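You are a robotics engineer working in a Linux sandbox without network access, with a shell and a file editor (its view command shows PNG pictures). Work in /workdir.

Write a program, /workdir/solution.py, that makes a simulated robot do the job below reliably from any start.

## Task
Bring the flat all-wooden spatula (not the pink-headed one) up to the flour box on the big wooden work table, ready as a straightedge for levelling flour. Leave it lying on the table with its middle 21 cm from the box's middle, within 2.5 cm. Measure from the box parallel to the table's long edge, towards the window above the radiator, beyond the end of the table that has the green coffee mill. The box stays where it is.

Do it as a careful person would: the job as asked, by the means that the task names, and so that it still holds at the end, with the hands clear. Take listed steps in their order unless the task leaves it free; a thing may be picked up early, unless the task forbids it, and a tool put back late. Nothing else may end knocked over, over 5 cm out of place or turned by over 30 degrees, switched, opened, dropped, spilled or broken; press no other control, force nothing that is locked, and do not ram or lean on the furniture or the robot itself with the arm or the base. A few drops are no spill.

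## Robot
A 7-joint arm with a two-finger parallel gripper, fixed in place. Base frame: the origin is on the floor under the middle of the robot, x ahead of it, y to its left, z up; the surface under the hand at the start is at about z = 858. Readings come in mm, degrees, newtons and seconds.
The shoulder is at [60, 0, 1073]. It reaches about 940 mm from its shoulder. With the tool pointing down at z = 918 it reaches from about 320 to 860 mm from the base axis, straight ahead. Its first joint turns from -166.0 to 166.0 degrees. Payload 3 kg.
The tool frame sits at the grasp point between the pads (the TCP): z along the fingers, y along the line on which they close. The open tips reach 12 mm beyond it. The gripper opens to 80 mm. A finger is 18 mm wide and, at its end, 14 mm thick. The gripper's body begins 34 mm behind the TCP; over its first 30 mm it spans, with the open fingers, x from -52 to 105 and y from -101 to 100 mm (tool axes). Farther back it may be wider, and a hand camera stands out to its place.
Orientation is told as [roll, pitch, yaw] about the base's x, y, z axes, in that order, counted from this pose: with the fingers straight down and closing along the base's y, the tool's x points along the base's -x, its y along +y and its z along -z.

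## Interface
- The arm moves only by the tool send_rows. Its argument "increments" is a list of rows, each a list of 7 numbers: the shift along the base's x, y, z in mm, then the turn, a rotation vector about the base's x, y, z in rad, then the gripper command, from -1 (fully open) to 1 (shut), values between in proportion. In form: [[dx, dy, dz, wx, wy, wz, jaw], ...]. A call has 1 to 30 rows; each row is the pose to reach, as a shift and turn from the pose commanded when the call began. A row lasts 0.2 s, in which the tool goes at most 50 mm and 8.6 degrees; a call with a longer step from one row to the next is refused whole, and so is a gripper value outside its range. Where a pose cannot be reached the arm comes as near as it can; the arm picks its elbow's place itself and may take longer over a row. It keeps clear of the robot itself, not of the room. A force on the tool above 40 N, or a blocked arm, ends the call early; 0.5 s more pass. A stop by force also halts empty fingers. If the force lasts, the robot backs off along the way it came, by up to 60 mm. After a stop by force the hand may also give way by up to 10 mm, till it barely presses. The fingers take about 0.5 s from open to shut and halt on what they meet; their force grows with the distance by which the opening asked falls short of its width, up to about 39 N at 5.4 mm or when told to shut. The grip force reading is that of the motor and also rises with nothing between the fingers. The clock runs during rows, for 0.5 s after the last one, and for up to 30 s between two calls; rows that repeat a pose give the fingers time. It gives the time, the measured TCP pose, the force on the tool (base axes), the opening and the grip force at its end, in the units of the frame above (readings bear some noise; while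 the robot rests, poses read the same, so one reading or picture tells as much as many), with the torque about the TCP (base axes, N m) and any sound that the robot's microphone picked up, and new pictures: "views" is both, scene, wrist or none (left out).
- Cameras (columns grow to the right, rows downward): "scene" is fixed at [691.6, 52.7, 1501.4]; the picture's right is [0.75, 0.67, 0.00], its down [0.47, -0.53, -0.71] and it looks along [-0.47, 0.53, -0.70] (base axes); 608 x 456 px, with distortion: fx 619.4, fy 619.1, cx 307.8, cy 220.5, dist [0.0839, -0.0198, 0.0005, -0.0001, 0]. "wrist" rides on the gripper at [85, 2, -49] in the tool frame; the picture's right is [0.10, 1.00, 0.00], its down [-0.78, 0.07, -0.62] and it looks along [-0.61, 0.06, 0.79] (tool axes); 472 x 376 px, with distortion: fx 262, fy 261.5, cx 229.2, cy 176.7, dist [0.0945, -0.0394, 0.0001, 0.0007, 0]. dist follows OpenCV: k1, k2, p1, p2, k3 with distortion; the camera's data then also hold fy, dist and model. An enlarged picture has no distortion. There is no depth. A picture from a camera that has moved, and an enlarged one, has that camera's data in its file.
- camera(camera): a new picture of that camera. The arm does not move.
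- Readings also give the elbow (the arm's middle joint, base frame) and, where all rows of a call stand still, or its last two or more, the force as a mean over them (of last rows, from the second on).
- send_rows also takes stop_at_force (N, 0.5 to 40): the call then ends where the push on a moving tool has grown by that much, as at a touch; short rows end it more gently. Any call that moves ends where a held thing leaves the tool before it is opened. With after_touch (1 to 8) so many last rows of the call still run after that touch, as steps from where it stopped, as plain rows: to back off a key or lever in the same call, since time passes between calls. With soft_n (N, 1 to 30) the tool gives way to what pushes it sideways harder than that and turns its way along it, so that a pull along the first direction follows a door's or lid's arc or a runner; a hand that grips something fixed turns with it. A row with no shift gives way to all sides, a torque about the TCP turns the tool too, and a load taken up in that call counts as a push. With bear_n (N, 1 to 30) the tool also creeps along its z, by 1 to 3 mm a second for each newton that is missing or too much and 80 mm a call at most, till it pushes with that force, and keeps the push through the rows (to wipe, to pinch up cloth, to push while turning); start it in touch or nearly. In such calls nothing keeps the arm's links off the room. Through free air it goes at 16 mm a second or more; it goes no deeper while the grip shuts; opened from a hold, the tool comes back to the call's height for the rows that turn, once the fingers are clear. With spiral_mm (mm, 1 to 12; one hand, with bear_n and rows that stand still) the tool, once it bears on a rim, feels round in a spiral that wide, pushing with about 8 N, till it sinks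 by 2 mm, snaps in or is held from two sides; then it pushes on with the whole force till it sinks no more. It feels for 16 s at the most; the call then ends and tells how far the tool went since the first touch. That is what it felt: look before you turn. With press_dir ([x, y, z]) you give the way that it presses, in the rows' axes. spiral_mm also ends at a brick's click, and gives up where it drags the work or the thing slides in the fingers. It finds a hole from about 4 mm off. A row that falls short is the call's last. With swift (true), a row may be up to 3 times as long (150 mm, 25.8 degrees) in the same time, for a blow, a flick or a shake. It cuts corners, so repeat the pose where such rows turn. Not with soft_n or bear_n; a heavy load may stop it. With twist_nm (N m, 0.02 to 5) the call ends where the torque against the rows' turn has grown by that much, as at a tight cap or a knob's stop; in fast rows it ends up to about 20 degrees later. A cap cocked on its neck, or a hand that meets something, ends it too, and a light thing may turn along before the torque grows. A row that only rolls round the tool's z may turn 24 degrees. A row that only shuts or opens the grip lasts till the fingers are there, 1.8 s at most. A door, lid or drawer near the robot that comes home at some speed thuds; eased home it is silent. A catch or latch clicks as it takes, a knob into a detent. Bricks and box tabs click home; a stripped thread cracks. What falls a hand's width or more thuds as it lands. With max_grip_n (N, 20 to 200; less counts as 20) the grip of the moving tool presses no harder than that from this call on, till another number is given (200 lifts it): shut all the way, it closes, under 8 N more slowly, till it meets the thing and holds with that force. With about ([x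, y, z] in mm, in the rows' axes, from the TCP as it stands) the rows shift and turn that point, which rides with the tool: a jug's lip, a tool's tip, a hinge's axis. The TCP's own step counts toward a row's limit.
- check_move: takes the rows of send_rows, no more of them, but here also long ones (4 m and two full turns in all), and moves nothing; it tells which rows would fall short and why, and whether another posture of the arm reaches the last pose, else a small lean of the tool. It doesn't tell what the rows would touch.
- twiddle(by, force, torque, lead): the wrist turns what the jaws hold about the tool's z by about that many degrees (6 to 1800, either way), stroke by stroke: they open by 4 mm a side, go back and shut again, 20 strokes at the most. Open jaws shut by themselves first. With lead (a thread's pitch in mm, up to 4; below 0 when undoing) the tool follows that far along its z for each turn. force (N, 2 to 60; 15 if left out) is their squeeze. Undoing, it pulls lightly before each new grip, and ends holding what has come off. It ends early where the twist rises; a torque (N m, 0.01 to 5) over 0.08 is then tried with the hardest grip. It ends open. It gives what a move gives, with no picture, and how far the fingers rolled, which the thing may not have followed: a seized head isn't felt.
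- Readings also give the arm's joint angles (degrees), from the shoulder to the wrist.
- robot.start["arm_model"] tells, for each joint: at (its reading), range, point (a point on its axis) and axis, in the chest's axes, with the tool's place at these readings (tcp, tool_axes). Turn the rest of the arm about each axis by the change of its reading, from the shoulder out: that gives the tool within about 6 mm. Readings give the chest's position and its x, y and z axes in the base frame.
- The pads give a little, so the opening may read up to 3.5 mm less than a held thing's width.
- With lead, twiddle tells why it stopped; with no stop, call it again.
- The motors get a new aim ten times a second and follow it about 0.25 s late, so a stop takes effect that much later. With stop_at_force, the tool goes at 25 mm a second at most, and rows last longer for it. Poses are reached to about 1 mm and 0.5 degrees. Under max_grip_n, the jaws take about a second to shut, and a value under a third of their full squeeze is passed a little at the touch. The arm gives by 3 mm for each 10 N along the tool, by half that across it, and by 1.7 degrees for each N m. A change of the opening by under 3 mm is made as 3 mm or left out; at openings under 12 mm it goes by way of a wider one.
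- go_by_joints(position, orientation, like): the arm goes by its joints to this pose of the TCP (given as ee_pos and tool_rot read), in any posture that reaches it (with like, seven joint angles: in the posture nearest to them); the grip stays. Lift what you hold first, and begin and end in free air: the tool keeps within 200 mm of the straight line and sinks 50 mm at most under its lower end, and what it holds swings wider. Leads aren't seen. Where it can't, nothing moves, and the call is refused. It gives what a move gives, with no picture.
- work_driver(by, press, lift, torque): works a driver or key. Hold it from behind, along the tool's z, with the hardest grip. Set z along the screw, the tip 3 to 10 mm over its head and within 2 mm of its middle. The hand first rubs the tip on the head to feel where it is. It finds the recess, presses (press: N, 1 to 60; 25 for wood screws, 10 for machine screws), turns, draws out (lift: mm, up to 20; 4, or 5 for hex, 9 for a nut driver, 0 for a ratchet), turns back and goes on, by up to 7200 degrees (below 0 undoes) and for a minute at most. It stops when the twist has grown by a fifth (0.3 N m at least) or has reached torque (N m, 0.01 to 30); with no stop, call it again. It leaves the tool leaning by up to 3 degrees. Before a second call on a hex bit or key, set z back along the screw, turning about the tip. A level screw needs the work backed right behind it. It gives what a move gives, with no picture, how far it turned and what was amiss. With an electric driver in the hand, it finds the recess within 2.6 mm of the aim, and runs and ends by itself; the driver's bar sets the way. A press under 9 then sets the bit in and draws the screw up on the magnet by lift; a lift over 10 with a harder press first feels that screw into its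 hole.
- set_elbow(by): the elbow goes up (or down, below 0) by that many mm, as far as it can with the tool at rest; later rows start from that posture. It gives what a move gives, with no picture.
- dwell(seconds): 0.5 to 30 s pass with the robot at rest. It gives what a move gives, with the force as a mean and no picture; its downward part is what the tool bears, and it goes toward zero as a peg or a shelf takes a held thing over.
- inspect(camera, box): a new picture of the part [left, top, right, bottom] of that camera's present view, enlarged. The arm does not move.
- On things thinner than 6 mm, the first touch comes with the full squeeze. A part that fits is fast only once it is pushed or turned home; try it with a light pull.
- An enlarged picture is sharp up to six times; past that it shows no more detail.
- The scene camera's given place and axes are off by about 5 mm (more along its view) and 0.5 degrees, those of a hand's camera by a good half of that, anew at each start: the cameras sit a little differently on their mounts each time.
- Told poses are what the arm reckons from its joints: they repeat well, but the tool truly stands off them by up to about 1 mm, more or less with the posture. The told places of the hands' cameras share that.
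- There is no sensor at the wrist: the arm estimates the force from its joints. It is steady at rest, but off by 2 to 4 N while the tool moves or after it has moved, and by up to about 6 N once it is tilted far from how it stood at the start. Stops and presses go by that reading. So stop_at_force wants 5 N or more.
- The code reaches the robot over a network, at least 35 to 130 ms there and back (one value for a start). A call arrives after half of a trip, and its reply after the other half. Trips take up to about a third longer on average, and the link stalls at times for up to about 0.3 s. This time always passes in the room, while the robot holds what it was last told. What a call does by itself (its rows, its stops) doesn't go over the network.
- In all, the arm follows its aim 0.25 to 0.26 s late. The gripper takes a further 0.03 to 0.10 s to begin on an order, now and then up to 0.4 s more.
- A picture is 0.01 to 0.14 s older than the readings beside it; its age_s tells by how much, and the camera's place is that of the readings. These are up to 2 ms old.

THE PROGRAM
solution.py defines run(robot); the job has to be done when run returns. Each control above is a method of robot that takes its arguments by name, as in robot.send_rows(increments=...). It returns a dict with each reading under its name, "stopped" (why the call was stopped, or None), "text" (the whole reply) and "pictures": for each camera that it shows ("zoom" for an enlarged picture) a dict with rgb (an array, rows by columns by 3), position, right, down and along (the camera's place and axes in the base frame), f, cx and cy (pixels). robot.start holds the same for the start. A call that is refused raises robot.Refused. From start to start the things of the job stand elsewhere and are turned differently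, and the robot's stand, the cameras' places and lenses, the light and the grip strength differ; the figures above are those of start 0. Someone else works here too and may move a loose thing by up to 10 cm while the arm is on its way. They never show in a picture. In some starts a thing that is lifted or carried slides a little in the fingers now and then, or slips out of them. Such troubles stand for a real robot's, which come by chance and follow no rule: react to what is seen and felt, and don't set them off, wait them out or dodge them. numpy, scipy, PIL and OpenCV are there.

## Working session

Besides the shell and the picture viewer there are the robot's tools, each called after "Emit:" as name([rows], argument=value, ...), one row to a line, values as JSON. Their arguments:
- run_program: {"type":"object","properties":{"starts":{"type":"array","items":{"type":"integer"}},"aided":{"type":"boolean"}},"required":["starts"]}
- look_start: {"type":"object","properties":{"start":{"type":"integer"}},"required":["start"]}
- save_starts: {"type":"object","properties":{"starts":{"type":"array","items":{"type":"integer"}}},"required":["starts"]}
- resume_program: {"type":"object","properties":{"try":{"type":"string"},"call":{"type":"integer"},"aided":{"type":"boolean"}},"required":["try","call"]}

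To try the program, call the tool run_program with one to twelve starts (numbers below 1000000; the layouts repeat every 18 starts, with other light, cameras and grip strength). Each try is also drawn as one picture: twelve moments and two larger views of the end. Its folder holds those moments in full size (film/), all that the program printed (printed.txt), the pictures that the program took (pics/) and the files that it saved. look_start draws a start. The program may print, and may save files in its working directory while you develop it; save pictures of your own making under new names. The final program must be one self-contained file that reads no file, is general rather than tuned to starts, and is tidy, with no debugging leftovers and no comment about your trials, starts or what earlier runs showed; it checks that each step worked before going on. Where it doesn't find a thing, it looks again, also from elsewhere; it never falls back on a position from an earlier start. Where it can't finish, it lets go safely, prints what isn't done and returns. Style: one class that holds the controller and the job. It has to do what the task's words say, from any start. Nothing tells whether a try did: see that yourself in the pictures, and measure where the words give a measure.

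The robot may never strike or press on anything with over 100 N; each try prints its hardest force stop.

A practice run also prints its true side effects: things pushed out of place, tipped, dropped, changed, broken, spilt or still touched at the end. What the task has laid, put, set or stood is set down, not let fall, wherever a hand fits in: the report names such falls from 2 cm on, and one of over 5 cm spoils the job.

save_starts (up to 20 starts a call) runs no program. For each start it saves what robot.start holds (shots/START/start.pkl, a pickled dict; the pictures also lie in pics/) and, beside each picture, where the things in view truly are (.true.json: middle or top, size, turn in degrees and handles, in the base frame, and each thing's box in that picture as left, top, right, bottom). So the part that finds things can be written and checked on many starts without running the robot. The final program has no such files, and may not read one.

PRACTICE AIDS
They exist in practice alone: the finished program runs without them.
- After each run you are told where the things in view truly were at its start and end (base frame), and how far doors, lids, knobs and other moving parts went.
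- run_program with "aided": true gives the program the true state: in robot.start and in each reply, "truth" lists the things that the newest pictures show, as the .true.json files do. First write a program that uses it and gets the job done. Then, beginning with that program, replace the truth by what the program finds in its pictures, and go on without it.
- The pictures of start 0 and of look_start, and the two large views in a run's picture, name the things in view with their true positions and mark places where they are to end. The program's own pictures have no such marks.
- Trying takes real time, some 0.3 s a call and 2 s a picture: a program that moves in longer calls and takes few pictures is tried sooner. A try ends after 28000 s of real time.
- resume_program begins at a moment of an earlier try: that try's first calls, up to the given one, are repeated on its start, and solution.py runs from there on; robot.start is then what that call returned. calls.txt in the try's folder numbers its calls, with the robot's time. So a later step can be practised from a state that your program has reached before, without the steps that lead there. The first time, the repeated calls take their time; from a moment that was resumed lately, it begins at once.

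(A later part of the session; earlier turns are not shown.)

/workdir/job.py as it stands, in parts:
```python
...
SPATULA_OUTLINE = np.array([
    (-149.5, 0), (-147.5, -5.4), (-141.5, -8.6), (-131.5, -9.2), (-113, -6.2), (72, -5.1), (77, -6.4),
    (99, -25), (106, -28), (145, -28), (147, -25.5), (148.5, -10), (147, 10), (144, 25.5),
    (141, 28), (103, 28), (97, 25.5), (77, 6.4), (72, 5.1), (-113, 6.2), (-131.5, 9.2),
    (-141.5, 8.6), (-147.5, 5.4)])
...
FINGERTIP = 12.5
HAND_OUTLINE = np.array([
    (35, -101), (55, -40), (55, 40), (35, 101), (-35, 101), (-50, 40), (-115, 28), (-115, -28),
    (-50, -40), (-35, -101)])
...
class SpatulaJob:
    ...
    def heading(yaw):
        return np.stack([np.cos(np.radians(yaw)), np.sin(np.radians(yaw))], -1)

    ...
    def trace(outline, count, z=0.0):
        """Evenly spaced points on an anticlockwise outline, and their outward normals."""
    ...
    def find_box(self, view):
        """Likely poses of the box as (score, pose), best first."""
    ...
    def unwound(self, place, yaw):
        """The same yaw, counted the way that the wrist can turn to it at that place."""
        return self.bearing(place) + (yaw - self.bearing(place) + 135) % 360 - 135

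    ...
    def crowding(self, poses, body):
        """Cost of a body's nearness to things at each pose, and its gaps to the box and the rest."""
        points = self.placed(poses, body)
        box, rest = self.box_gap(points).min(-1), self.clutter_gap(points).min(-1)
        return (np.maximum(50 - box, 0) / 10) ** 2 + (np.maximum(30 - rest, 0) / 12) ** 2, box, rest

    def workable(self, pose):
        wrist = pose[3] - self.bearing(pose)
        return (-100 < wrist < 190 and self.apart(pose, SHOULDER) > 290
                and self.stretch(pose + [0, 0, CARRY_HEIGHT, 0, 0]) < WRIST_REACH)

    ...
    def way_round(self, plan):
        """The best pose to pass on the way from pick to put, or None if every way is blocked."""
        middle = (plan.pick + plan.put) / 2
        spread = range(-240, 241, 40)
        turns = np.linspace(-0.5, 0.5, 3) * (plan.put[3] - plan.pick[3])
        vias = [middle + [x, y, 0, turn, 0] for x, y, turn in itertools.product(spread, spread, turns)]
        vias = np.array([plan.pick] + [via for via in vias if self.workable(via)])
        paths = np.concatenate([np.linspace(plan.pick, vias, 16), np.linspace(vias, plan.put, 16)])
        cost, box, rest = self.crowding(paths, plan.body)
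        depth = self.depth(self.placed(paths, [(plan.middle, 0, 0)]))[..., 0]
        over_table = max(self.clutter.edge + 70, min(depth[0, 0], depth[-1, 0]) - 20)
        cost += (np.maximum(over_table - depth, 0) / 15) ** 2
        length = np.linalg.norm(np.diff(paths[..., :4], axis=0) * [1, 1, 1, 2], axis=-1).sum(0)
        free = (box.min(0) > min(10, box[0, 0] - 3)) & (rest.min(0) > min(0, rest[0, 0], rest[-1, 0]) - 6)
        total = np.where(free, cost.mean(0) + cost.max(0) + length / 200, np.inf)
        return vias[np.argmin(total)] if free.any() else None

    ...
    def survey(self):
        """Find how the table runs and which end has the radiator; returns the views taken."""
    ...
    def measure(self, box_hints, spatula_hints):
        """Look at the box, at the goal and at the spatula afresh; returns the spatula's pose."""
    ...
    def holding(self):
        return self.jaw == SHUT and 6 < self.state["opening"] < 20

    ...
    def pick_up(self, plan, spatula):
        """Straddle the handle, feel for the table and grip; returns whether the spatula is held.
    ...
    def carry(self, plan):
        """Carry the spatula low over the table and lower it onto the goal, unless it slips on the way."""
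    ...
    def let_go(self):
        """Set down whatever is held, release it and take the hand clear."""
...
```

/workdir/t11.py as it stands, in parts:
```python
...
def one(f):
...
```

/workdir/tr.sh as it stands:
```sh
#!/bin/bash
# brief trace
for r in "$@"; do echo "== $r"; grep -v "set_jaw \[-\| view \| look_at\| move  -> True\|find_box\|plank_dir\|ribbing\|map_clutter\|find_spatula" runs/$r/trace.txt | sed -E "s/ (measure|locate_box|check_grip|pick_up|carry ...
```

```bash
cd /workdir && sed -i 's/min(depth\[0, 0\], depth\[-1, 0\]) - 20)/min(depth[0, 0], depth[-1, 0]) - 70)/; s/np.linspace(plan.pick, vias, 16), np.linspace(vias, plan.put, 16)/np.linspace(plan.pick, vias, 24), np.linspace(vias, plan.put, 24)/' job.py && cat > stage.py <<'EOF'


_run = run
CASES = {(497,128):(563,63,88),(297,311):(290,225,86),(417,380):(502,415,92),(516,469):(480,400,-60),(508,645):(560,720,89),(273,486):(250,450,62),(418,185):(487,125,91)}
def run(robot):
    T={t['name']:t for t in robot.start['truth']}
    c=T['wooden spatula']['centre'];x,y,yaw=CASES[min(CASES,key=lambda k:np.hypot(k[0]-c[0],k[1]-c[1]))]
    class Stage(SpatulaJob):
        def grip_options(self,sp,goal):
            out=[]
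            for hold,way in itertools.product((0,35,-35,-85,60),(1,-1)):
                place=sp[:2]+hold*self.heading(sp[3]);pick=np.r_[place,self.table_z+FINGERTIP,self.unwound(place,sp[3]+90*(1-way)),0]
                put=pick+[0,0,0,(yaw-sp[3]+180)%360-180,0];put[:2]=goal+hold*self.heading(yaw)
                body=np.r_[self.trace(HAND_OUTLINE,36)[0],way*(self.trace(SPATULA_OUTLINE,40)[0]-[hold,0,0])]
                if self.workable(pick) and self.workable(put): out.append(SimpleNamespace(cost=self.crowding(pick,body)[0]+self.crowding(put,body)[0]+1-way,grip=(hold,way),pick=pick,put=put,middle=-way*hold,body=body))
            return sorted(out,key=lambda o:o.cost)
    s=Stage(robot);views=s.survey();sp=s.measure([f for v in views for f in s.find_box(v)],[])
    for _ in range(4):
        plan=s.plan(sp,np.array([x,y],float));ok=s.pick_up(plan,sp)
        if ok: s.carry(plan);ok=s.holding()
        s.let_go()
        if ok: break
        sp=s.measure([(1,s.box)],[])
    print('staged at',s.state['time_s'])
    class P:
        start=robot.send_rows(increments=[[0,0,0,0,0,0,-1]],views='both')
        def __getattr__(self,n): return getattr(robot,n)
    _run(P())
EOF
cat job.py tail.py stage.py > solution.py; python3 -c "import solution"; python3 - <<'EOF'
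import t11
for f in ('runs/010_start45','runs/010_start37','runs/009_start15'): print(t11.one(f))
EOF
```

```text
010_start45
   d[72, -23, 0, -11] (60, 1) lean0 cost11 box49 rest5(5,126) short0 turn-66
   d[24, -52, 0, 5] (-105, 1) lean0 cost5 box49 rest-7(7,50) short0 turn30
   d[66, -65, 0, -1] (-85, 1) lean0 cost12 box57 rest-11(-11,65) short0 turn-42
   d[44, -74, 0, -7] (-85, 1) lean0 cost5 box56 rest5(5,65) short0 turn-36
   d[69, -60, 0, 5] (-65, 1) lean0 cost15 box45 rest-21(-15,80) short0 turn30
   t0.5 {(60, 1): 2, (-85, 1): 16, (-105, 1): 3, (0, 1): 3, (-65, 1): 4, (35, 1): 1, (-35, 1): 2, (-85, -1): 8}
010_start37
   d[72, -23, 0, -11] (-35, 1) lean0 cost18 box53 rest-18(-18,114) short0 turn-30
   d[66, -65, 0, -1] (0, 1) lean0 cost25 box48 rest-25(-25,120) short0 turn36
   d[64, 3, 0, 4] (-85, 1) lean0 cost14 box58 rest-14(-14,110) short0 turn36
   d[44, -74, 0, -7] (0, 1) lean0 cost8 box57 rest5(5,127) short0 turn-36
   d[69, -60, 0, 5] (-35, 1) lean0 cost18 box59 rest-18(-18,110) short0 turn36
   d[85, 35, 0, 10] (60, 1) lean0 cost21 box52 rest-16(-16,81) short0 turn66
   t1.4 {(-35, 1): 6, (-85, 1): 13, (60, 1): 4, (0, 1): 5, (35, 1): 3, (-65, 1): 1, (-105, 1): 1, (-85, -1): 7}
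009_start15
   d[-37, 90, 0, -2] (-85, 1) lean0 cost0 box53 rest5(10,32) short0 turn36
   d[52, 29, 0, 11] (-85, 1) lean0 cost0 box50 rest7(7,32) short0 turn24
   d[-41, 41, 0, -5] (-85, 1) lean0 cost0 box52 rest5(5,29) short0 turn42
   t0.4 {(-85, 1): 15, (-65, 1): 1, (-85, -1): 3, (-35, -1): 1, (0, -1): 1}
```

Emit:
run_program(starts=[37,48,3,5,53,6,45], aided=true)

```text
start 37: the program ran to its end; ended at 148 s after 103 calls; force stops 0; side effects: none; picture: runs/012_start37/film.png
truly, at the start (base frame, mm): wooden spatula middle [497.0, 128.0, 861.0], turned 89.0 degrees; work table top [842.0, 497.0, 856.0], turned 88.0 degrees; flour box middle [573.0, 714.0, 946.0], turned 88.0 degrees; silicone spatula middle [335.0, 731.0, 862.0], turned 91.0 degrees
truly, at the end (base frame, mm): wooden spatula middle [565.0, 505.0, 861.0], turned 124.0 degrees; work table top [842.0, 497.0, 856.0], turned 88.0 degrees; flour box middle [573.0, 714.0, 946.0], turned 88.0 degrees; timer dial middle [641.0, 127.0, 906.0], turned to 0.0 degrees (shut 0.0, open 330.0); wind-up timer middle [641.0, 127.0, 876.0], turned -149.0 degrees
truly, parts that move: timer dial turns from 0 (shut) to 330 (open) degrees: 0 at the start, 0 to 0 on the way, 0 at the end
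staged at 64.8
Done: the spatula lies 3 mm from its place by the flour box.

start 48: the program ran to its end; ended at 212 s after 161 calls; force stops 0; side effects: none; picture: runs/012_start48/film.png
truly, at the start (base frame, mm): wooden spatula middle [297.0, 311.0, 868.0], turned 85.0 degrees; work table top [794.0, 568.0, 862.0], turned 92.0 degrees; timer dial middle [599.0, 237.0, 912.0], turned to 0.0 degrees (shut 0.0, open 330.0); wind-up timer middle [599.0, 237.0, 882.0], turned -69.0 degrees
truly, at the end (base frame, mm): wooden spatula middle [632.0, 697.0, 868.0], turned 50.0 degrees; work table top [794.0, 568.0, 862.0], turned 92.0 degrees; timer dial middle [599.0, 237.0, 912.0], turned to 0.0 degrees (shut 0.0, open 330.0); wind-up timer middle [599.0, 237.0, 882.0], turned -69.0 degrees
truly, parts that move: timer dial turns from 0 (shut) to 330 (open) degrees: 0 at the start, 0 to 0 on the way, 0 at the end
staged at 92.2
Done: the spatula lies 2 mm from its place by the flour box.

start 3: the program ran to its end; ended at 134 s after 96 calls; force stops 0; side effects: none; picture: runs/012_start3/film.png
truly, at the start (base frame, mm): wooden spatula middle [417.0, 380.0, 869.0], turned 82.0 degrees; timer dial middle [574.0, 60.0, 914.0], turned to 0.0 degrees (shut 0.0, open 330.0); wind-up timer middle [574.0, 60.0, 883.0], turned -54.0 degrees; stewed apple bowl middle [397.0, -221.0, 889.0], turned 103.0 degrees; stewed apple piece middle [378.0, -233.0, 877.0], turned 109.0 degrees
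truly, at the end (base frame, mm): wooden spatula middle [560.0, 364.0, 869.0], turned 122.0 degrees; work table top [856.0, 430.0, 863.0], turned 85.0 degrees; timer dial middle [574.0, 60.0, 914.0], turned to 0.0 degrees (shut 0.0, open 330.0); wind-up timer middle [574.0, 60.0, 883.0], turned -54.0 degrees; flour box middle [577.0, 572.0, 953.0], turned 85.0 degrees
truly, parts that move: timer dial turns from 0 (shut) to 330 (open) degrees: 0 at the start, 0 to 0 on the way, 0 at the end; mill paddle turns from 0 (shut) to 360 (open) degrees: -0 at the start, -0 to -0 on the way, -0 at the end; food mill crank turns from 0 (shut) to 360 (open) degrees: -0 at the start, -0 to -0 on the way, -0 at the end
staged at 61.9
Done: the spatula lies 3 mm from its place by the flour box.

start 5: the program ran to its end; ended at 153 s after 103 calls; force stops 0; side effects: none; picture: runs/012_start5/film.png
truly, at the start (base frame, mm): wooden spatula middle [516.0, 469.0, 865.0], turned 95.0 degrees; work table top [802.0, 542.0, 859.0], turned 96.0 degrees
truly, at the end (base frame, mm): wooden spatula middle [619.0, 516.0, 865.0], turned -6.0 degrees; work table top [802.0, 542.0, 859.0], turned 96.0 degrees; timer dial middle [637.0, 222.0, 909.0], turned to 0.0 degrees (shut 0.0, open 330.0); wind-up timer middle [637.0, 222.0, 879.0], turned -55.0 degrees; flour box middle [594.0, 721.0, 949.0], turned 96.0 degrees; food mill crank middle [961.0, 364.0, 1091.0], turned to -0.0 degrees (shut 0.0, open 360.0)
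truly, parts that move: timer dial turns from 0 (shut) to 330 (open) degrees: 0 at the start, 0 to 0 on the way, 0 at the end; food mill crank turns from 0 (shut) to 360 (open) degrees: -0 at the start, -0 to -0 on the way, -0 at the end
staged at 72.6
Done: the spatula lies 2 mm from its place by the flour box.

start 53: the program ran to its end; ended at 138 s after 102 calls; force stops 0; side effects: none; picture: runs/012_start53/film.png
truly, at the start (base frame, mm): wooden spatula middle [508.0, 645.0, 863.0], turned 89.0 degrees; work table top [869.0, 459.0, 857.0], turned 89.0 degrees; timer dial middle [643.0, 142.0, 907.0], turned to 0.0 degrees (shut 0.0, open 330.0); wind-up timer middle [643.0, 142.0, 877.0], turned -127.0 degrees
truly, at the end (base frame, mm): wooden spatula middle [726.0, 467.0, 863.0], turned 53.0 degrees; work table top [869.0, 459.0, 857.0], turned 89.0 degrees; timer dial middle [643.0, 142.0, 907.0], turned to 0.0 degrees (shut 0.0, open 330.0); wind-up timer middle [643.0, 142.0, 877.0], turned -127.0 degrees; food mill crank middle [1006.0, 264.0, 1089.0], turned to -0.0 degrees (shut 0.0, open 360.0); flour box middle [727.0, 676.0, 947.0], turned 89.0 degrees; mill paddle middle [1007.0, 309.0, 1005.0], turned to -0.0 degrees (shut 0.0, open 360.0); food mill middle [1013.0, 275.0, 962.0], turned -91.0 degrees
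truly, parts that move: timer dial turns from 0 (shut) to 330 (open) degrees: 0 at the start, 0 to 0 on the way, 0 at the end; food mill crank turns from 0 (shut) to 360 (open) degrees: -0 at the start, -0 to -0 on the way, -0 at the end; mill paddle turns from 0 (shut) to 360 (open) degrees: -0 at the start, -0 to -0 on the way, -0 at the end
staged at 59.6
Done: the spatula lies 3 mm from its place by the flour box.

start 6: the program ran to its end; ended at 184 s after 130 calls; force stops 0; side effects: none; picture: runs/012_start6/film.png
truly, at the start (base frame, mm): wooden spatula middle [273.0, 486.0, 875.0], turned 86.0 degrees; work table top [803.0, 477.0, 869.0], turned 91.0 degrees; timer dial middle [515.0, 93.0, 919.0], turned to 0.0 degrees (shut 0.0, open 330.0); wind-up timer middle [515.0, 93.0, 889.0], turned -111.0 degrees; cheese cube middle [643.0, -50.0, 888.0], turned 112.0 degrees; cheese cube middle [608.0, -64.0, 888.0], turned 112.0 degrees; saucer middle [633.0, -74.0, 881.0], turned -21.0 degrees; food mill crank middle [945.0, 286.0, 1101.0], turned to -0.0 degrees (shut 0.0, open 360.0); cheese cube middle [656.0, -84.0, 888.0], turned 112.0 degrees; cheese cube middle [622.0, -98.0, 888.0], turned 112.0 degrees
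truly, at the end (base frame, mm): wooden spatula middle [575.0, 507.0, 875.0], turned 50.0 degrees; work table top [803.0, 477.0, 869.0], turned 91.0 degrees; flour box middle [567.0, 718.0, 959.0], turned 91.0 degrees; timer dial middle [515.0, 93.0, 919.0], turned to 0.0 degrees (shut 0.0, open 330.0); wind-up timer middle [515.0, 93.0, 889.0], turned -111.0 degrees
truly, parts that move: timer dial turns from 0 (shut) to 330 (open) degrees: 0 at the start, 0 to 0 on the way, 0 at the end; food mill crank turns from 0 (shut) to 360 (open) degrees: -0 at the start, -0 to -0 on the way, -0 at the end; mill paddle turns from 0 (shut) to 360 (open) degrees: -0 at the start, -0 to -0 on the way, -0 at the end
staged at 102.9
Done: the spatula lies 6 mm from its place by the flour box.

start 45: the program ran to its end; ended at 253 s after 186 calls; force stops 0; side effects: none; picture: runs/012_start45/film.png
truly, at the start (base frame, mm): wooden spatula middle [418.0, 185.0, 869.0], turned 86.0 degrees; work table top [852.0, 446.0, 864.0], turned 84.0 degrees; timer dial middle [552.0, 107.0, 914.0], turned to 0.0 degrees (shut 0.0, open 330.0); wind-up timer middle [552.0, 107.0, 884.0], turned -148.0 degrees; cheese cube middle [608.0, -31.0, 883.0], turned 131.0 degrees; cheese cube middle [581.0, -55.0, 883.0], turned 131.0 degrees; cheese cube middle [633.0, -58.0, 883.0], turned 131.0 degrees; cheese cube middle [605.0, -83.0, 883.0], turned 131.0 degrees; saucer middle [607.0, -57.0, 875.0], turned -3.0 degrees; stewed apple piece middle [378.0, -241.0, 879.0], turned 137.0 degrees; stewed apple bowl middle [357.0, -239.0, 890.0], turned 137.0 degrees; stewed apple piece middle [338.0, -220.0, 879.0], turned 137.0 degrees; stewed apple piece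 middle [347.0, -259.0, 878.0], turned 143.0 degrees; cheese dish middle [895.0, -84.0, 889.0], turned 89.0 degrees
truly, at the end (base frame, mm): wooden spatula middle [582.0, 364.0, 870.0], turned 121.0 degrees; work table top [852.0, 446.0, 864.0], turned 84.0 degrees; timer dial middle [552.0, 107.0, 914.0], turned to 0.0 degrees (shut 0.0, open 330.0); wind-up timer middle [552.0, 107.0, 884.0], turned -148.0 degrees; flour box middle [606.0, 575.0, 954.0], turned 84.0 degrees
truly, parts that move: timer dial turns from 0 (shut) to 330 (open) degrees: 0 at the start, 0 to 0 on the way, 0 at the end; food mill crank turns from 0 (shut) to 360 (open) degrees: -0 at the start, -0 to -0 on the way, -0 at the end; mill paddle turns from 0 (shut) to 360 (open) degrees: -0 at the start, -0 to -0 on the way, -0 at the end; grater pusher turns from 0 (shut) to 80 (open) degrees: 80 at the start, 80 to 80 on the way, 80 at the end
staged at 99.2
Done: the spatula lies 5 mm from its place by the flour box.
```

```bash
cd /workdir && W=215 ./tr.sh 012_start37 012_start48 012_start3 012_start5 012_start53 012_start6 012_start45| grep -v "check_grip -> True\|box_has.*False\|changed by as\|carry\|set_jaw\|pick_up -> True\|nearby .* -> \[\|locate_box\|measure" | sed -E 's/middle: .*//'
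```

```text
== 012_start37
103.2 plan [[560.9, 65.1, 852.5, 88.1], [565.8, 503.2]] -> {cost: 23.45, grip: [-35, 1], pick: [559.7, 30.1, 865.0, 88.1, 0.0], put: [585.4, 474.2, 865.0, 124.0, 0.0], 
114.0 feel_down -> 3.0  [0.0]
131.6 feel_down -> -0.3  [0.0]
== 012_start48
128.1 plan [[288.9, 224.6, 857.0, 86.6], [625.3, 691.1]] -> {cost: 3.23, grip: [-35, 1], pick: [286.8, 189.7, 869.5, 86.6, 0.0], put: [571.7, 603.2, 869.5, 74.6, 0.0], 
139.1 feel_down -> 5.0  [0.0]
156.6 feel_down -> 0.2  [0.0]
174.5 plan [[579.8, 634.4, 862.0, 74.6], [626.3, 692.1]] -> {cost: 2.11, grip: [-105, 1], pick: [551.8, 533.2, 874.5, 74.6, 0.0], put: [559.6, 611.0, 874.5, 50.6, 0.0], 
186.0 feel_down -> 0.0  [0.0]
197.4 feel_down -> 0.3  [0.0]
== 012_start3
91.8 plan [[503.9, 415.6, 856.2, 92.1], [561.7, 361.8]] -> {cost: 0.35, grip: [-85, 1], pick: [507.0, 330.7, 868.8, 92.1, 0.0], put: [606.9, 289.8, 868.8, 122.1, 0.0], 
103.3 feel_down -> 7.05  [0.0]
117.2 feel_down -> -0.5  [0.0]
== 012_start5
109.5 plan [[478.0, 406.2, 854.8, 299.8], [616.0, 516.2]] -> {cost: 4.6, grip: [-85, -1], pick: [435.7, 479.9, 867.2, 119.8, 0.0], put: [531.4, 525.3, 867.2, 173.8, 0.0], 
120.2 feel_down -> 4.35  [0.0]
133.9 feel_down -> 0.1  [0.0]
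== 012_start53
96.0 plan [[518.1, 662.7, 854.0, 89.2], [725.2, 468.0]] -> {cost: 0.45, grip: [-85, 1], pick: [517.0, 577.7, 866.5, 89.2, 0.0], put: [674.3, 399.9, 866.5, 53.2, 0.0], 
106.6 feel_down -> 2.6  [0.0]
121.3 feel_down -> -0.2  [0.0]
== 012_start6
140.2 plan [[254.5, 451.7, 868.8, 61.6], [572.8, 505.0]] -> {cost: 2.19, grip: [-35, 1], pick: [237.9, 420.9, 881.2, 61.6, 0.0], put: [550.2, 478.3, 881.2, 49.7, 0.0], 
151.8 feel_down -> 0.15  [0.0]
166.7 feel_down -> 0.1  [0.0]
== 012_start45
142.4 plan [[484.7, 125.7, 860.0, 91.2], [584.2, 362.3]] -> {cost: 17.26, grip: [0, 1], pick: [484.7, 125.7, 872.5, 91.2, 0.0], put: [584.2, 362.3, 872.5, 121.2, 0.0], 
149.4 pick_up -> False  [0.0]
174.0 plan [[485.6, 125.6, 860.0, 91.4], [584.2, 362.3]] -> {cost: 11.94, grip: [-35, 1], pick: [486.5, 90.6, 872.5, 91.4, 0.0], put: [605.5, 334.5, 872.5, 127.4, 0.0], 
180.8 pick_up -> False  [0.0]
207.5 plan [[485.1, 125.9, 860.0, 91.2], [584.2, 361.3]] -> {cost: 12.11, grip: [-85, 1], pick: [486.9, 41.0, 872.5, 91.2, 0.0], put: [628.3, 288.6, 872.5, 121.2, 0.0], 
218.1 feel_down -> 3.8  [0.0]
235.3 feel_down -> -1.0  [0.0]
```

View /workdir/runs/012_start45/film.png

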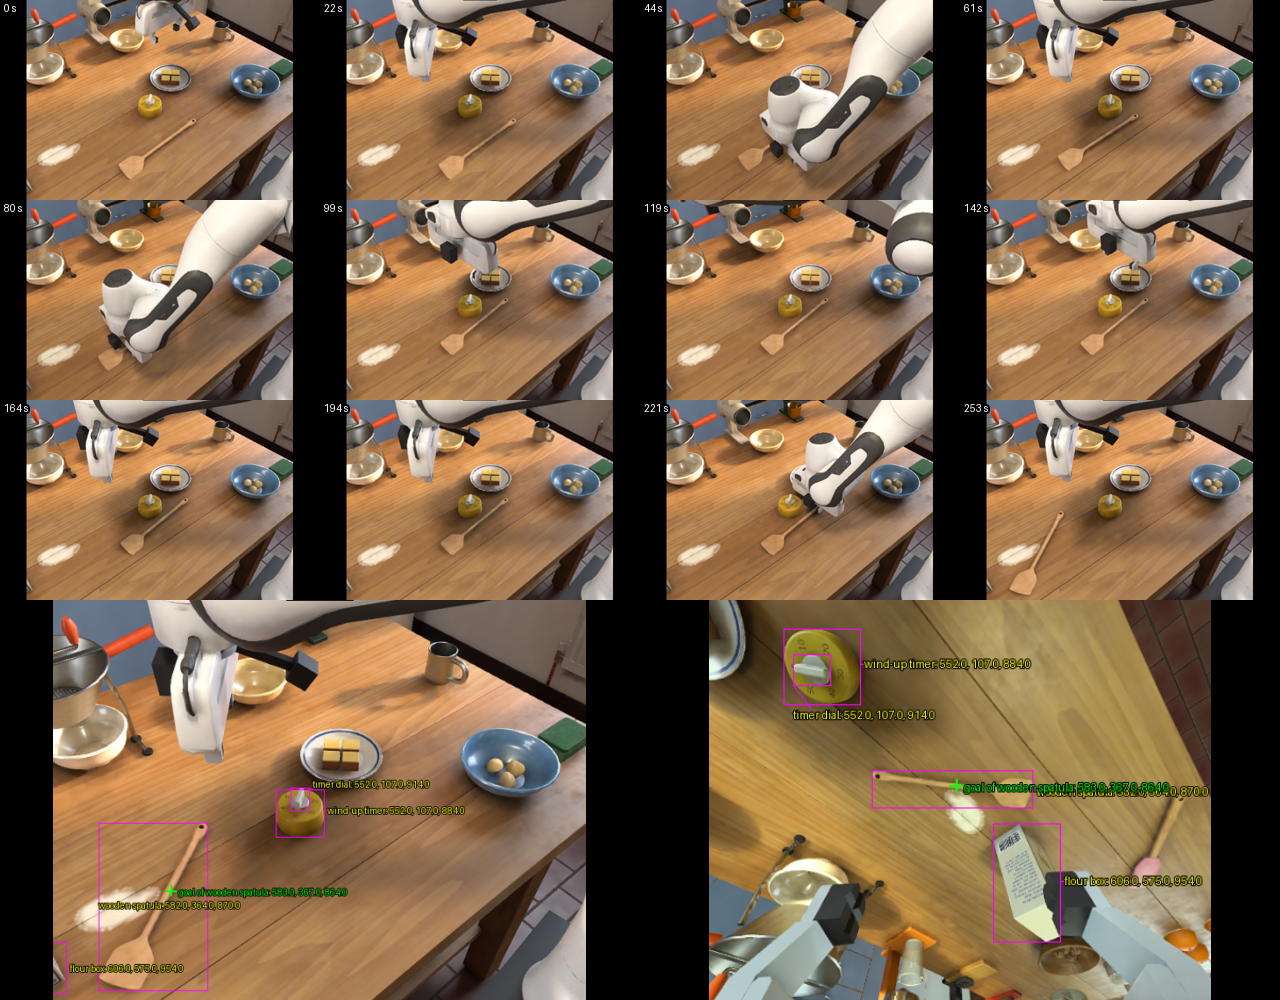

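```bash
cd /workdir && wc job.py && cat -n job.py | sed -n 1,420p
```

```text
  778  4766 41296 job.py
     1	"""Lay the all-wooden spatula 21 cm from the flour box, towards the window above the radiator.
     2	
     3	Lengths are in mm and angles in degrees, in the base frame. A thing's pose is (x, y, z, yaw), taken
     4	at the middle of its underside; the hand's pose is (x, y, z, yaw, pitch), taken at the TCP.
     5	"""
     6	import itertools
     7	from types import SimpleNamespace
     8	
     9	import cv2
    10	import numpy as np
    11	from scipy import ndimage
    12	from scipy.spatial.transform import Rotation
    13	
    14	# The job.
    15	DISTANCE = 210.0
    16	TOLERANCE = 25.0
    17	CLOSE_ENOUGH = 11.0
    18	ATTEMPTS = 10
    19	
    20	# The things. The spatula's x runs from its middle to its blade.
    21	ROUGH_TABLE_Z = 858.0
    22	BOX_SIZE = np.array([90.0, 70.0, 180.0])
    23	HOLE_X = -140.5
    24	SPATULA_OUTLINE = np.array([
    25	    (-149.5, 0), (-147.5, -5.4), (-141.5, -8.6), (-131.5, -9.2), (-113, -6.2), (72, -5.1), (77, -6.4),
    26	    (99, -25), (106, -28), (145, -28), (147, -25.5), (148.5, -10), (147, 10), (144, 25.5),
    27	    (141, 28), (103, 28), (97, 25.5), (77, 6.4), (72, 5.1), (-113, 6.2), (-131.5, 9.2),
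    28	    (-141.5, 8.6), (-147.5, 5.4)])
    29	
    30	# The robot. The hand's outline is seen from above, with its camera at -x.
    31	TOOL_DOWN = np.diag([-1.0, 1.0, -1.0])
    32	SHOULDER = np.array([60.0, 0.0, 1073.0])
    33	WRIST_BACK, WRIST_ASIDE, WRIST_REACH = 207.0, 88.0, 705.0
    34	FINGERTIP = 12.5
    35	HAND_OUTLINE = np.array([
    36	    (35, -101), (55, -40), (55, 40), (35, 101), (-35, 101), (-50, 40), (-115, 28), (-115, -28),
    37	    (-50, -40), (-35, -101)])
    38	OPEN, AJAR, SHUT = -1.0, -0.2, 1.0
    39	TOUCH_FORCE = 7.0
    40	
    41	# Heights above the table.
    42	LOOK_HEIGHT = 390.0
    43	CLEAR_HEIGHT = 280.0
    44	CARRY_HEIGHT = 22.0
    45	
    46	
    47	class SpatulaJob:
    48	    """Finds the spatula, the box and the table's window end, moves the spatula and checks it."""
    49	
    50	    def __init__(self, robot):
    51	        self.robot = robot
    52	        self.state = robot.start
    53	        self.jaw = OPEN
    54	        self.table_z = ROUGH_TABLE_Z
    55	        self.across = None          # bearing straight across the table, away from the robot
    56	        self.window_side = None     # +1 if the radiator's window lies left of that, else -1
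    57	        self.box = None
    58	        self.box_in_scene = None
    59	        self.clutter = None
    60	        self.failed_grips = []
    61	        self.missed_at = []
    62	        self.other_sides = itertools.cycle((30, 50, -45))
    63	
    64	    # ------------------------------------------------------------------ geometry
    65	
    66	    @staticmethod
    67	    def heading(yaw):
    68	        return np.stack([np.cos(np.radians(yaw)), np.sin(np.radians(yaw))], -1)
    69	
    70	    @staticmethod
    71	    def bearing(place):
    72	        """Direction of a place as seen from the shoulder."""
    73	        return float(np.degrees(np.arctan2(place[1] - SHOULDER[1], place[0] - SHOULDER[0])))
    74	
    75	    @staticmethod
    76	    def apart(a, b):
    77	        return float(np.hypot(a[0] - b[0], a[1] - b[1]))
    78	
    79	    @staticmethod
    80	    def placed(poses, points):
    81	        """Points given in a thing's own frame, in the base frame for each of its poses."""
    82	        poses = np.asarray(poses, float)[..., None, :]
    83	        cos, sin = np.cos(np.radians(poses[..., 3])), np.sin(np.radians(poses[..., 3]))
    84	        x, y, z = np.asarray(points, float).T
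    85	        return np.stack([poses[..., 0] + cos * x - sin * y, poses[..., 1] + sin * x + cos * y,
    86	                         poses[..., 2] + z], -1)
    87	
    88	    @staticmethod
    89	    def trace(outline, count, z=0.0):
    90	        """Evenly spaced points on an anticlockwise outline, and their outward normals."""
    91	        loop = np.vstack([outline, outline[:1]])
    92	        way = np.r_[0, np.cumsum(np.hypot(*np.diff(loop, axis=0).T))]
    93	        ticks = np.linspace(0, way[-1], count + 1)
    94	        ring = np.stack([np.interp(ticks, way, c) for c in loop.T] + [np.full(count + 1, z)], -1)
    95	        normals = np.cross(np.diff(ring, axis=0), [0, 0, 1])
    96	        return (ring[1:] + ring[:-1]) / 2, normals / np.linalg.norm(normals, axis=1, keepdims=True)
    97	
    98	    def depth(self, places):
    99	        """How far places lie from the robot, counted straight across the table."""
   100	        return places[..., :2] @ self.heading(self.across)
   101	
   102	    def grid(self, middle, half, step, height=0.0):
   103	        ticks = np.arange(-half, half + step / 2, step, dtype=float)
   104	        x, y = np.meshgrid(middle[0] + ticks, middle[1] + ticks, indexing="ij")
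   105	        return np.stack([x, y, np.full_like(x, self.table_z + height)], -1)
   106	
   107	    @staticmethod
   108	    def climb(score, pose, steps, rounds=3):
   109	        """Pattern search with shrinking steps; returns the best score and its pose."""
   110	        moves = np.array(list(itertools.product(*[(0, -s, s) if s else (0,) for s in steps])), float)
   111	        for _ in range(rounds):
   112	            for _ in range(10):
   113	                scores = score(pose + moves)
   114	                best = int(np.argmax(scores))
   115	                pose = pose + moves[best]
   116	                if best == 0:
   117	                    break
   118	            moves /= 2
   119	        return float(scores[best]), pose
   120	
   121	    # ------------------------------------------------------------------ pictures
   122	
   123	    @staticmethod
   124	    def lens(picture):
   125	        return SimpleNamespace(
   126	            rgb=picture["rgb"], position=np.array(picture["position"], float),
   127	            axes=np.array([picture["right"], picture["down"], picture["along"]], float),
   128	            focal=np.array([picture["f"], picture.get("fy", picture["f"])]),
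   129	            centre=np.array([picture["cx"], picture["cy"]]),
   130	            dist=np.array(picture.get("dist", np.zeros(5)), float))
   131	
   132	    @staticmethod
   133	    def project(view, points):
   134	        x, y, depth = np.moveaxis((points - view.position) @ view.axes.T, -1, 0)
   135	        x, y = np.where(depth > 1, x, 1e3) / np.maximum(depth, 1), y / np.maximum(depth, 1)
   136	        k1, k2, p1, p2, k3 = view.dist
   137	        r2 = np.minimum(x * x + y * y, 2.0)
   138	        gain = 1 + r2 * (k1 + r2 * (k2 + r2 * k3))
   139	        u = x * gain + 2 * p1 * x * y + p2 * (r2 + 2 * x * x)
   140	        v = y * gain + 2 * p2 * x * y + p1 * (r2 + 2 * y * y)
   141	        return np.stack([u, v], -1) * view.focal + view.centre
   142	
   143	    @staticmethod
   144	    def on_plane(view, pixels, z):
   145	        """Where the rays through these pixels meet the level z."""
   146	        flat = ((pixels - view.centre) / view.focal).reshape(-1, 1, 2)
   147	        flat = cv2.undistortPoints(flat, np.eye(3), view.dist)[:, 0]
   148	        rays = np.c_[flat, np.ones(len(flat))] @ view.axes
   149	        return view.position + rays * (z - view.position[2]) / np.minimum(rays[:, 2:], -1e-3)
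   150	
   151	    def sample(self, view, layer, points):
   152	        """A picture layer's value at points in the room; NaN where they are not in view."""
   153	        pixels = self.project(view, points)
   154	        return ndimage.map_coordinates(layer, [pixels[..., 1], pixels[..., 0]], order=1, cval=np.nan)
   155	
   156	    def hand_mask(self, view):
   157	        """The pixels of a wrist picture that the fingers and the gripper's body may cover."""
   158	        axes = self.tool_turn().as_matrix() @ TOOL_DOWN
   159	        gap = self.state["opening"] / 2
   160	        blocks = [((-14, 14), (side * (gap - 5), side * (gap + 23 - 0.35 * z)), (z - 5, z + 5))
   161	                  for side in (-1, 1) for z in range(12, -40, -8)]
   162	        blocks += [((-52, 32), (y, y + 25), (-40, -30)) for y in range(-100, 100, 25)]
   163	        mask = np.zeros(view.rgb.shape[:2], np.uint8)
   164	        for block in blocks:
   165	            corners = np.array(list(itertools.product(*block))) @ axes.T + self.state["ee_pos"]
   166	            cv2.fillConvexPoly(mask, cv2.convexHull(self.project(view, corners).astype(np.int32)), 1)
   167	        return mask > 0
   168	
   169	    def view(self, camera, reply=None):
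   170	        """A picture (a new one, or that of a reply) with its colours taken against the table's wood."""
   171	        view = self.lens((reply or self.robot.camera(camera=camera))["pictures"][camera])
   172	        log = np.log(cv2.GaussianBlur(view.rgb.astype(np.float32), (0, 0), 0.7) + 8)
   173	        if camera == "wrist":
   174	            log[self.hand_mask(view)] = np.nan
   175	        points = self.grid((0, 0), 950, 15).reshape(-1, 3)
   176	        points = points[np.abs(np.hypot(*points[:, :2].T) - 630) < 320]
   177	        colours = np.stack([self.sample(view, log[..., k], points) for k in range(3)], -1)
   178	        if np.isfinite(colours[:, 0]).sum() < 30:
   179	            colours = log.reshape(-1, 3)
   180	        wood = np.median(colours[colours[:, 0] > np.nanpercentile(colours[:, 0], 90) - 0.4], 0)
   181	        red, green, blue = np.moveaxis(log - wood, -1, 0)
   182	        view.light, view.pale, view.green = red, blue - red, green - 0.6 * red - 0.4 * blue
   183	        # The spatula is a little lighter and yellower than the table, but not white like flour.
   184	        view.tone = (red + green) / 2 + view.green - np.maximum(view.pale - 0.2, 0) * 1.5
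   185	        return view
   186	
   187	    # ------------------------------------------------------------------ the room
   188	
   189	    def plank_direction(self, views):
   190	        """Direction (0 to 180) of the table top's seams and grain, and so of its long edge."""
   191	        angles = np.arange(0, 180, 0.5)
   192	        power = np.zeros(len(angles))
   193	        points = self.grid((0, 0), 900, 2.5)
   194	        for view in views:
   195	            light = self.sample(view, view.light, points)
   196	            wood = (np.abs(self.sample(view, view.pale, points)) < 0.3) & (light > -0.45)
   197	            wood = ndimage.binary_erosion(ndimage.binary_closing(wood, iterations=2), iterations=5)
   198	            light = np.nan_to_num(light)
   199	            detail = np.clip(light - cv2.GaussianBlur(light, (0, 0), 2), -0.1, 0.1)[wood]
   200	            places = points[wood][:, :2]
   201	            for k, normal in enumerate(self.heading(angles + 90)):
   202	                power[k] += np.sum(np.bincount((places @ normal / 2.5 + 520).astype(int), detail) ** 2)
   203	        return float(angles[np.argmax(power)])
   204	
   205	    def ribbing(self, view, yaw):
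   206	        """How clearly (0 to 1) a radiator's evenly spaced upright ribs show in that direction."""
   207	        side, up = np.meshgrid(np.arange(-600, 600, 1.5), np.arange(-360, -30, 1.5))
   208	        wall = np.dstack([1000 * self.heading(yaw) + side[..., None] * self.heading(yaw + 90), up])
   209	        shade = self.sample(view, np.log(view.rgb.mean(2) + 8), view.position + wall)
   210	        strips = ndimage.convolve1d(shade, np.full(24, 1 / 24), axis=0)[::4]
   211	        strips -= ndimage.gaussian_filter1d(strips, 6, axis=1, truncate=2)
   212	        tiles = np.lib.stride_tricks.sliding_window_view(strips, 128, axis=1)[:, ::8].reshape(-1, 128)
   213	        waves = 2 * np.abs(np.fft.rfft(tiles, 1024)[:, 60:170] / 128) ** 2
   214	        return float(np.sort(np.nan_to_num(waves.max(1) / (tiles.var(1) + 1e-5)))[-40:].mean())
   215	
   216	    def pink_handle(self, views, head):
   217	        """Points along the handle of the pink-headed spatula, which has nearly the table's colour."""
   218	        poses = [(*head, yaw) for yaw in range(0, 360, 2)]
   219	        lines = np.array([self.placed(poses, [(x, y, 0) for x in range(50, 230, 4)]) for y in (-13, 0, 13)])
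   220	        ridge = 0.0
   221	        for view in views:
   222	            right, middle, left = self.sample(view, view.tone, lines)
   223	            ridge += np.nansum(np.tanh((middle - np.maximum(left, right)) / 0.1), 1)
   224	        return lines[1, np.argmax(ridge)]
   225	
   226	    def map_clutter(self, views, spatula):
   227	        """Map the table's near edge and the distance to what stands on it, box and spatula apart."""
   228	        step = 5.0
   229	        points = self.grid(self.box, 850, step, height=8)
   230	        light, pale, green = (np.array([self.sample(v, getattr(v, name), points) for v in views])
   231	                              for name in ("light", "pale", "green"))
   232	        seen = np.isfinite(light).any(0)
   233	        woody = (np.abs(pale) < 0.3) & (np.abs(green) < 0.09)
   234	        lit_wood, any_wood = (woody & (light > -0.5)).any(0), (woody & (light > -1.1)).any(0)
   235	        white = ((light > -0.5) & (pale > 0.25) & (np.abs(green) < 0.09)).any(0)
   236	
   237	        depth = self.depth(points)
   238	        edge = min(self.depth(self.box), self.depth(spatula)) - 20
   239	        while edge > 0:
   240	            strip = seen & (np.abs(depth - edge) < step)
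   241	            if np.sum(lit_wood & strip) <= 0.4 * np.sum(strip):
   242	                break
   243	            edge -= step
   244	
   245	        taken = seen & ~any_wood & (depth > edge + 15) & (self.box_gap(points) > 25)
   246	        taken = ndimage.binary_opening(taken, iterations=2)
   247	        labels, count = ndimage.label(taken)
   248	        for label in range(1, count + 1):
   249	            blob = labels == label
   250	            area = blob.sum() * step ** 2
   251	            if area < 7500 and white[blob].mean() > 0.8:
   252	                taken[blob] = False     # a dusting of flour
   253	            elif 2500 < area < 7500 and np.nanmedian(green[:, blob]) < -0.1:
   254	                for spot in self.pink_handle(views, points[blob].mean(0))[::2]:
   255	                    taken |= np.linalg.norm(points - spot, axis=-1) < 10
   256	        taken = ndimage.binary_fill_holes(taken)
   257	        gap = step * (ndimage.distance_transform_edt(~taken) - ndimage.distance_transform_edt(taken))
   258	        self.clutter = SimpleNamespace(gap=gap, corner=points[0, 0, :2], step=step, edge=edge)
   259	
   260	    def clutter_gap(self, points):
   261	        cells = np.moveaxis((points[..., :2] - self.clutter.corner) / self.clutter.step, -1, 0)
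   262	        return ndimage.map_coordinates(self.clutter.gap, cells, order=0, mode="nearest")
   263	
   264	    def box_gap(self, points):
   265	        """Signed distance from the box's footprint."""
   266	        axes = self.heading(self.box[3] + np.array([0, 90]))
   267	        beyond = np.abs((points[..., :2] - self.box[:2]) @ axes.T) - BOX_SIZE[:2] / 2
   268	        return np.linalg.norm(np.maximum(beyond, 0), axis=-1) + np.minimum(beyond.max(-1), 0)
   269	
   270	    # ------------------------------------------------------------------ the box
   271	
   272	    def box_score(self, view, poses, blur=1.0):
   273	        """How well the box's silhouette parts pale card from wood, for each pose (1 at best)."""
   274	        edges = []
   275	        for axis in range(3):
   276	            along, a, b = np.roll(np.eye(3), -axis, 0)
   277	            for i, j, t in itertools.product((-1, 1), (-1, 1), np.linspace(-0.8, 0.8, 6)):
   278	                edges.append(((i * a + j * b + t * along + [0, 0, 1]) * BOX_SIZE / 2, i * a, j * b))
   279	        points, *faces = np.moveaxis(np.array(edges), 1, 0)
   280	        spots = self.placed(poses, points)
   281	        rays = spots - view.position
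   282	        one, other = (self.placed(poses, points + face) - spots for face in faces)
   283	        rim = (one * rays).sum(-1) * (other * rays).sum(-1) < 0
   284	        out = np.cross(np.cross(one, other), rays)
   285	        out *= np.sign((out * (one + other)).sum(-1, keepdims=True))
   286	        pixel = np.linalg.norm(rays, axis=-1, keepdims=True) / view.focal[0]
   287	        out *= 1.3 * blur * pixel / (np.linalg.norm(out, axis=-1, keepdims=True) + 1e-9)
   288	        probes = np.array([(spots - out)[rim], (spots + out)[rim]])
   289	        pale, light = self.sample(view, view.pale, probes), self.sample(view, view.light, probes)
   290	        # Before pale things in the background, the box's top still stands out by its brightness.
   291	        top = np.broadcast_to(points[:, 2] == BOX_SIZE[2], rim.shape)[rim]
   292	        step = np.maximum(pale[0] - pale[1], np.where(top & (pale[0] > 0.25), light[0] - light[1], -1))
   293	        contrast = np.zeros(rim.shape)
   294	        contrast[rim] = np.nan_to_num(np.tanh(step / 0.2))
   295	        sides, shown = contrast.reshape(-1, 12, 6).mean(2), rim[:, ::6]
   296	        return 0.8 * sides.sum(1) / np.maximum(shown.sum(1), 1) + 0.2 * np.where(shown, sides, 1).min(1)
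   297	
   298	    def find_box(self, view):
   299	        """Likely poses of the box as (score, pose), best first."""
   300	        points = self.grid((0, 0), 1200, 10).reshape(-1, 3)
   301	        points = points[(np.hypot(*points[:, :2].T) < 1200) & (self.depth(points) > 250)]
   302	        pale = np.clip(np.nan_to_num(view.pale) / 0.3, 0, 1) * (view.light > -0.9)
   303	        points = points[self.sample(view, cv2.blur(pale, (3, 3)), points + [0, 0, 60]) > 0.2]
   304	        poses = np.c_[points, np.full(len(points), self.across + 90)]
   305	        core = self.placed(poses, list(itertools.product((-25, 25), (-20, 20), range(10, 180, 40))))
   306	        poses = poses[np.nan_to_num(self.sample(view, pale, core), nan=0.5).mean(1) > 0.6]
   307	        scores = self.box_score(view, poses, 4.0)
   308	        fits = []
   309	        while len(poses) and len(fits) < 3:
   310	            pose = poses[np.argmax(scores)]
   311	            others = np.hypot(*(poses - pose)[:, :2].T) > 80
   312	            poses, scores = poses[others], scores[others]
   313	            rough = [self.climb(lambda p: self.box_score(view, p, 3.0), pose + [0, 0, 0, turn], (8, 8, 4, 8), 2)[1]
   314	                     for turn in (0, 60, 120)]
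   315	            fits.append(max((self.climb(lambda p: self.box_score(view, p), pose, (4, 4, 3, 3)) for pose in rough),
   316	                            key=lambda fit: fit[0]))
   317	        return sorted((fit for fit in fits if abs(fit[1][2] - self.table_z) < 25), key=lambda fit: -fit[0])
   318	
   319	    def box_has_moved(self):
   320	        """Whether the scene camera shows the box somewhere else than it last was."""
   321	        before = self.box if self.box_in_scene is None else self.box_in_scene
   322	        for score, pose in self.find_box(self.view("scene")):
   323	            if score > 0.7 and self.apart(pose, self.box) < 160:
   324	                self.box_in_scene = pose
   325	                return self.apart(pose, before) > 35
   326	        return False
   327	
   328	    # ------------------------------------------------------------------ the spatula
   329	
   330	    def spatula_contrast(self, view, poses, blur):
   331	        """Points on the spatula's outline, and for each pose the contrast there and at the hanging hole."""
   332	        points, normals = self.trace(SPATULA_OUTLINE, 120, z=6.0)
   333	        reach = blur * max(1.5, np.linalg.norm(poses[0, :3] - view.position) / view.focal[0])
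   334	        hole = np.tile([HOLE_X, 0, 10], (12, 1))
   335	        ring = hole + 6.5 * np.c_[self.heading(np.arange(0, 360, 30)), np.zeros(12)]
   336	        wood = self.placed(poses, np.r_[points - min(reach, 4.5) * normals, ring])
   337	        beside = self.placed(poses, np.r_[points + reach * normals, hole])
   338	        step = self.sample(view, view.tone, wood) - self.sample(view, view.tone, beside)
   339	        return points, np.tanh(step[:, :-12] / 0.1), np.tanh(step[:, -12:] / 0.4).mean(1)
   340	
   341	    def spatula_score(self, view, poses, blur=1.0):
   342	        """How well the hole and both sides of handle and blade show at each pose (1 at best)."""
   343	        points, rim, hole = map(np.nan_to_num, self.spatula_contrast(view, poses, blur))
   344	        side = 2 * (points[:, 0] > 72) + (points[:, 1] > 0)
   345	        parts = np.array([rim[:, side == k].mean(1) for k in range(4)] + [hole])
   346	        return 0.6 * parts.mean(0) + 0.4 * parts.min(0)
   347	
   348	    def find_spatula(self, view):
   349	        """Likely poses of the wooden spatula as (score, pose), best first.
   350	
   351	        Its outline is swung round each dark spot that could be the hanging hole.
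   352	        """
   353	        light = np.nan_to_num(view.light)
   354	        disc = cv2.getStructuringElement(cv2.MORPH_ELLIPSE, (15, 15))
   355	        dark = cv2.GaussianBlur(cv2.morphologyEx(light, cv2.MORPH_BLACKHAT, disc), (0, 0), 1.2)
   356	        peaks = (dark == ndimage.maximum_filter(dark, 9)) & (dark > 0.1)
   357	        rows, columns = np.nonzero(peaks & (cv2.blur(light, (21, 21)) > -0.9))
   358	        if not len(rows):
   359	            return []
   360	        holes = self.on_plane(view, np.c_[columns, rows][np.argsort(-dark[rows, columns])], self.table_z + 10)
   361	        yaws = np.arange(0, 360, 1.5)
   362	        guesses = []
   363	        for hole in holes[np.hypot(*holes[:, :2].T) < 1100][:150]:
   364	            poses = np.c_[hole[:2] - HOLE_X * self.heading(yaws), np.full(len(yaws), self.table_z), yaws]
   365	            scores = self.spatula_score(view, poses, 2.0)
   366	            guesses.append((scores.max(), poses[np.argmax(scores)]))
   367	        fits = []
   368	        for _, pose in sorted(guesses, key=lambda fit: -fit[0])[:6]:
   369	            _, pose = self.climb(lambda p: self.spatula_score(view, p, 2.0), pose, (3, 3, 0, 1.2), 2)
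   370	            score, pose = self.climb(lambda p: self.spatula_score(view, p), pose, (2, 2, 3, 0.6))
   371	            blade = self.placed(pose, list(itertools.product((100, 115, 130), (-12, 0, 12), (6,))))
   372	            if np.median(self.sample(view, view.green, blade)) > -0.08:     # wood, not pink
   373	                pose[:3] = self.on_plane(view, self.project(view, pose[:3]), self.table_z)
   374	                fits.append((score, pose))
   375	        return sorted(fits, key=lambda fit: -fit[0])
   376	
   377	    def spatula_nearby(self, expected):
   378	        """The spatula's pose from the part that the lowered hand sees; None if it isn't as expected."""
   379	        view = self.view("wrist")
   380	
   381	        def evidence(poses):
   382	            points, rim, hole = self.spatula_contrast(view, poses, 1.5)
   383	            distance = np.linalg.norm(self.placed(poses, points) - view.position, axis=-1)
   384	            contrast = np.c_[rim, hole]
   385	            weight = np.c_[(100 / distance) ** 3, np.full(len(poses), 15)] * np.isfinite(contrast)
   386	            return np.nansum(weight * contrast, 1), weight.sum(1)
   387	
   388	        def score(poses):
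   389	            shown, visible = evidence(poses)
   390	            return shown / np.maximum(visible, due) - 0.002 * np.hypot(*(poses - expected)[:, :2].T)
   391	
   392	        due = max(evidence(expected[None])[1][0], 10)
   393	        hole_in_view = np.isfinite(self.spatula_contrast(view, expected[None], 1.5)[2][0])
   394	        lengthwise = range(-60, 61, 3) if hole_in_view else (0,)
   395	        shifts = np.array(list(itertools.product(lengthwise, range(-12, 13, 2), (0,), (-3, 0, 3))))
   396	        poses = np.c_[self.placed(expected, shifts[:, :3]), expected[3] + shifts[:, 3]]
   397	        fit, pose = self.climb(score, poses[np.argmax(score(poses))], (1, 1, 0, 0.5), 2)
   398	        return pose if fit > 0.45 and self.apart(pose, expected) < 25 else None
   399	
   400	    # ------------------------------------------------------------------ the arm
   401	
   402	    def tool_turn(self):
   403	        return Rotation.from_euler("xyz", self.state["tool_rot"], degrees=True)
   404	
   405	    def unwound(self, place, yaw):
   406	        """The same yaw, counted the way that the wrist can turn to it at that place."""
   407	        return self.bearing(place) + (yaw - self.bearing(place) + 135) % 360 - 135
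   408	
   409	    def hand_pose(self):
   410	        place, (_, pitch, yaw) = self.state["ee_pos"], self.state["tool_rot"]
   411	        return np.array([*place, self.unwound(place, yaw), pitch])
   412	
   413	    def at_height(self, pose, height):
   414	        return np.r_[pose[:2], self.table_z + height, pose[3:]]
   415	
   416	    def stretch(self, pose):
   417	        """Distance from the shoulder to the wrist for a pose of the hand."""
   418	        lean = np.radians(pose[4])
   419	        fingers = -np.r_[np.sin(lean) * self.heading(pose[3]), np.cos(lean)]
   420	        flange = pose[:3] - WRIST_BACK * fingers - SHOULDER
```

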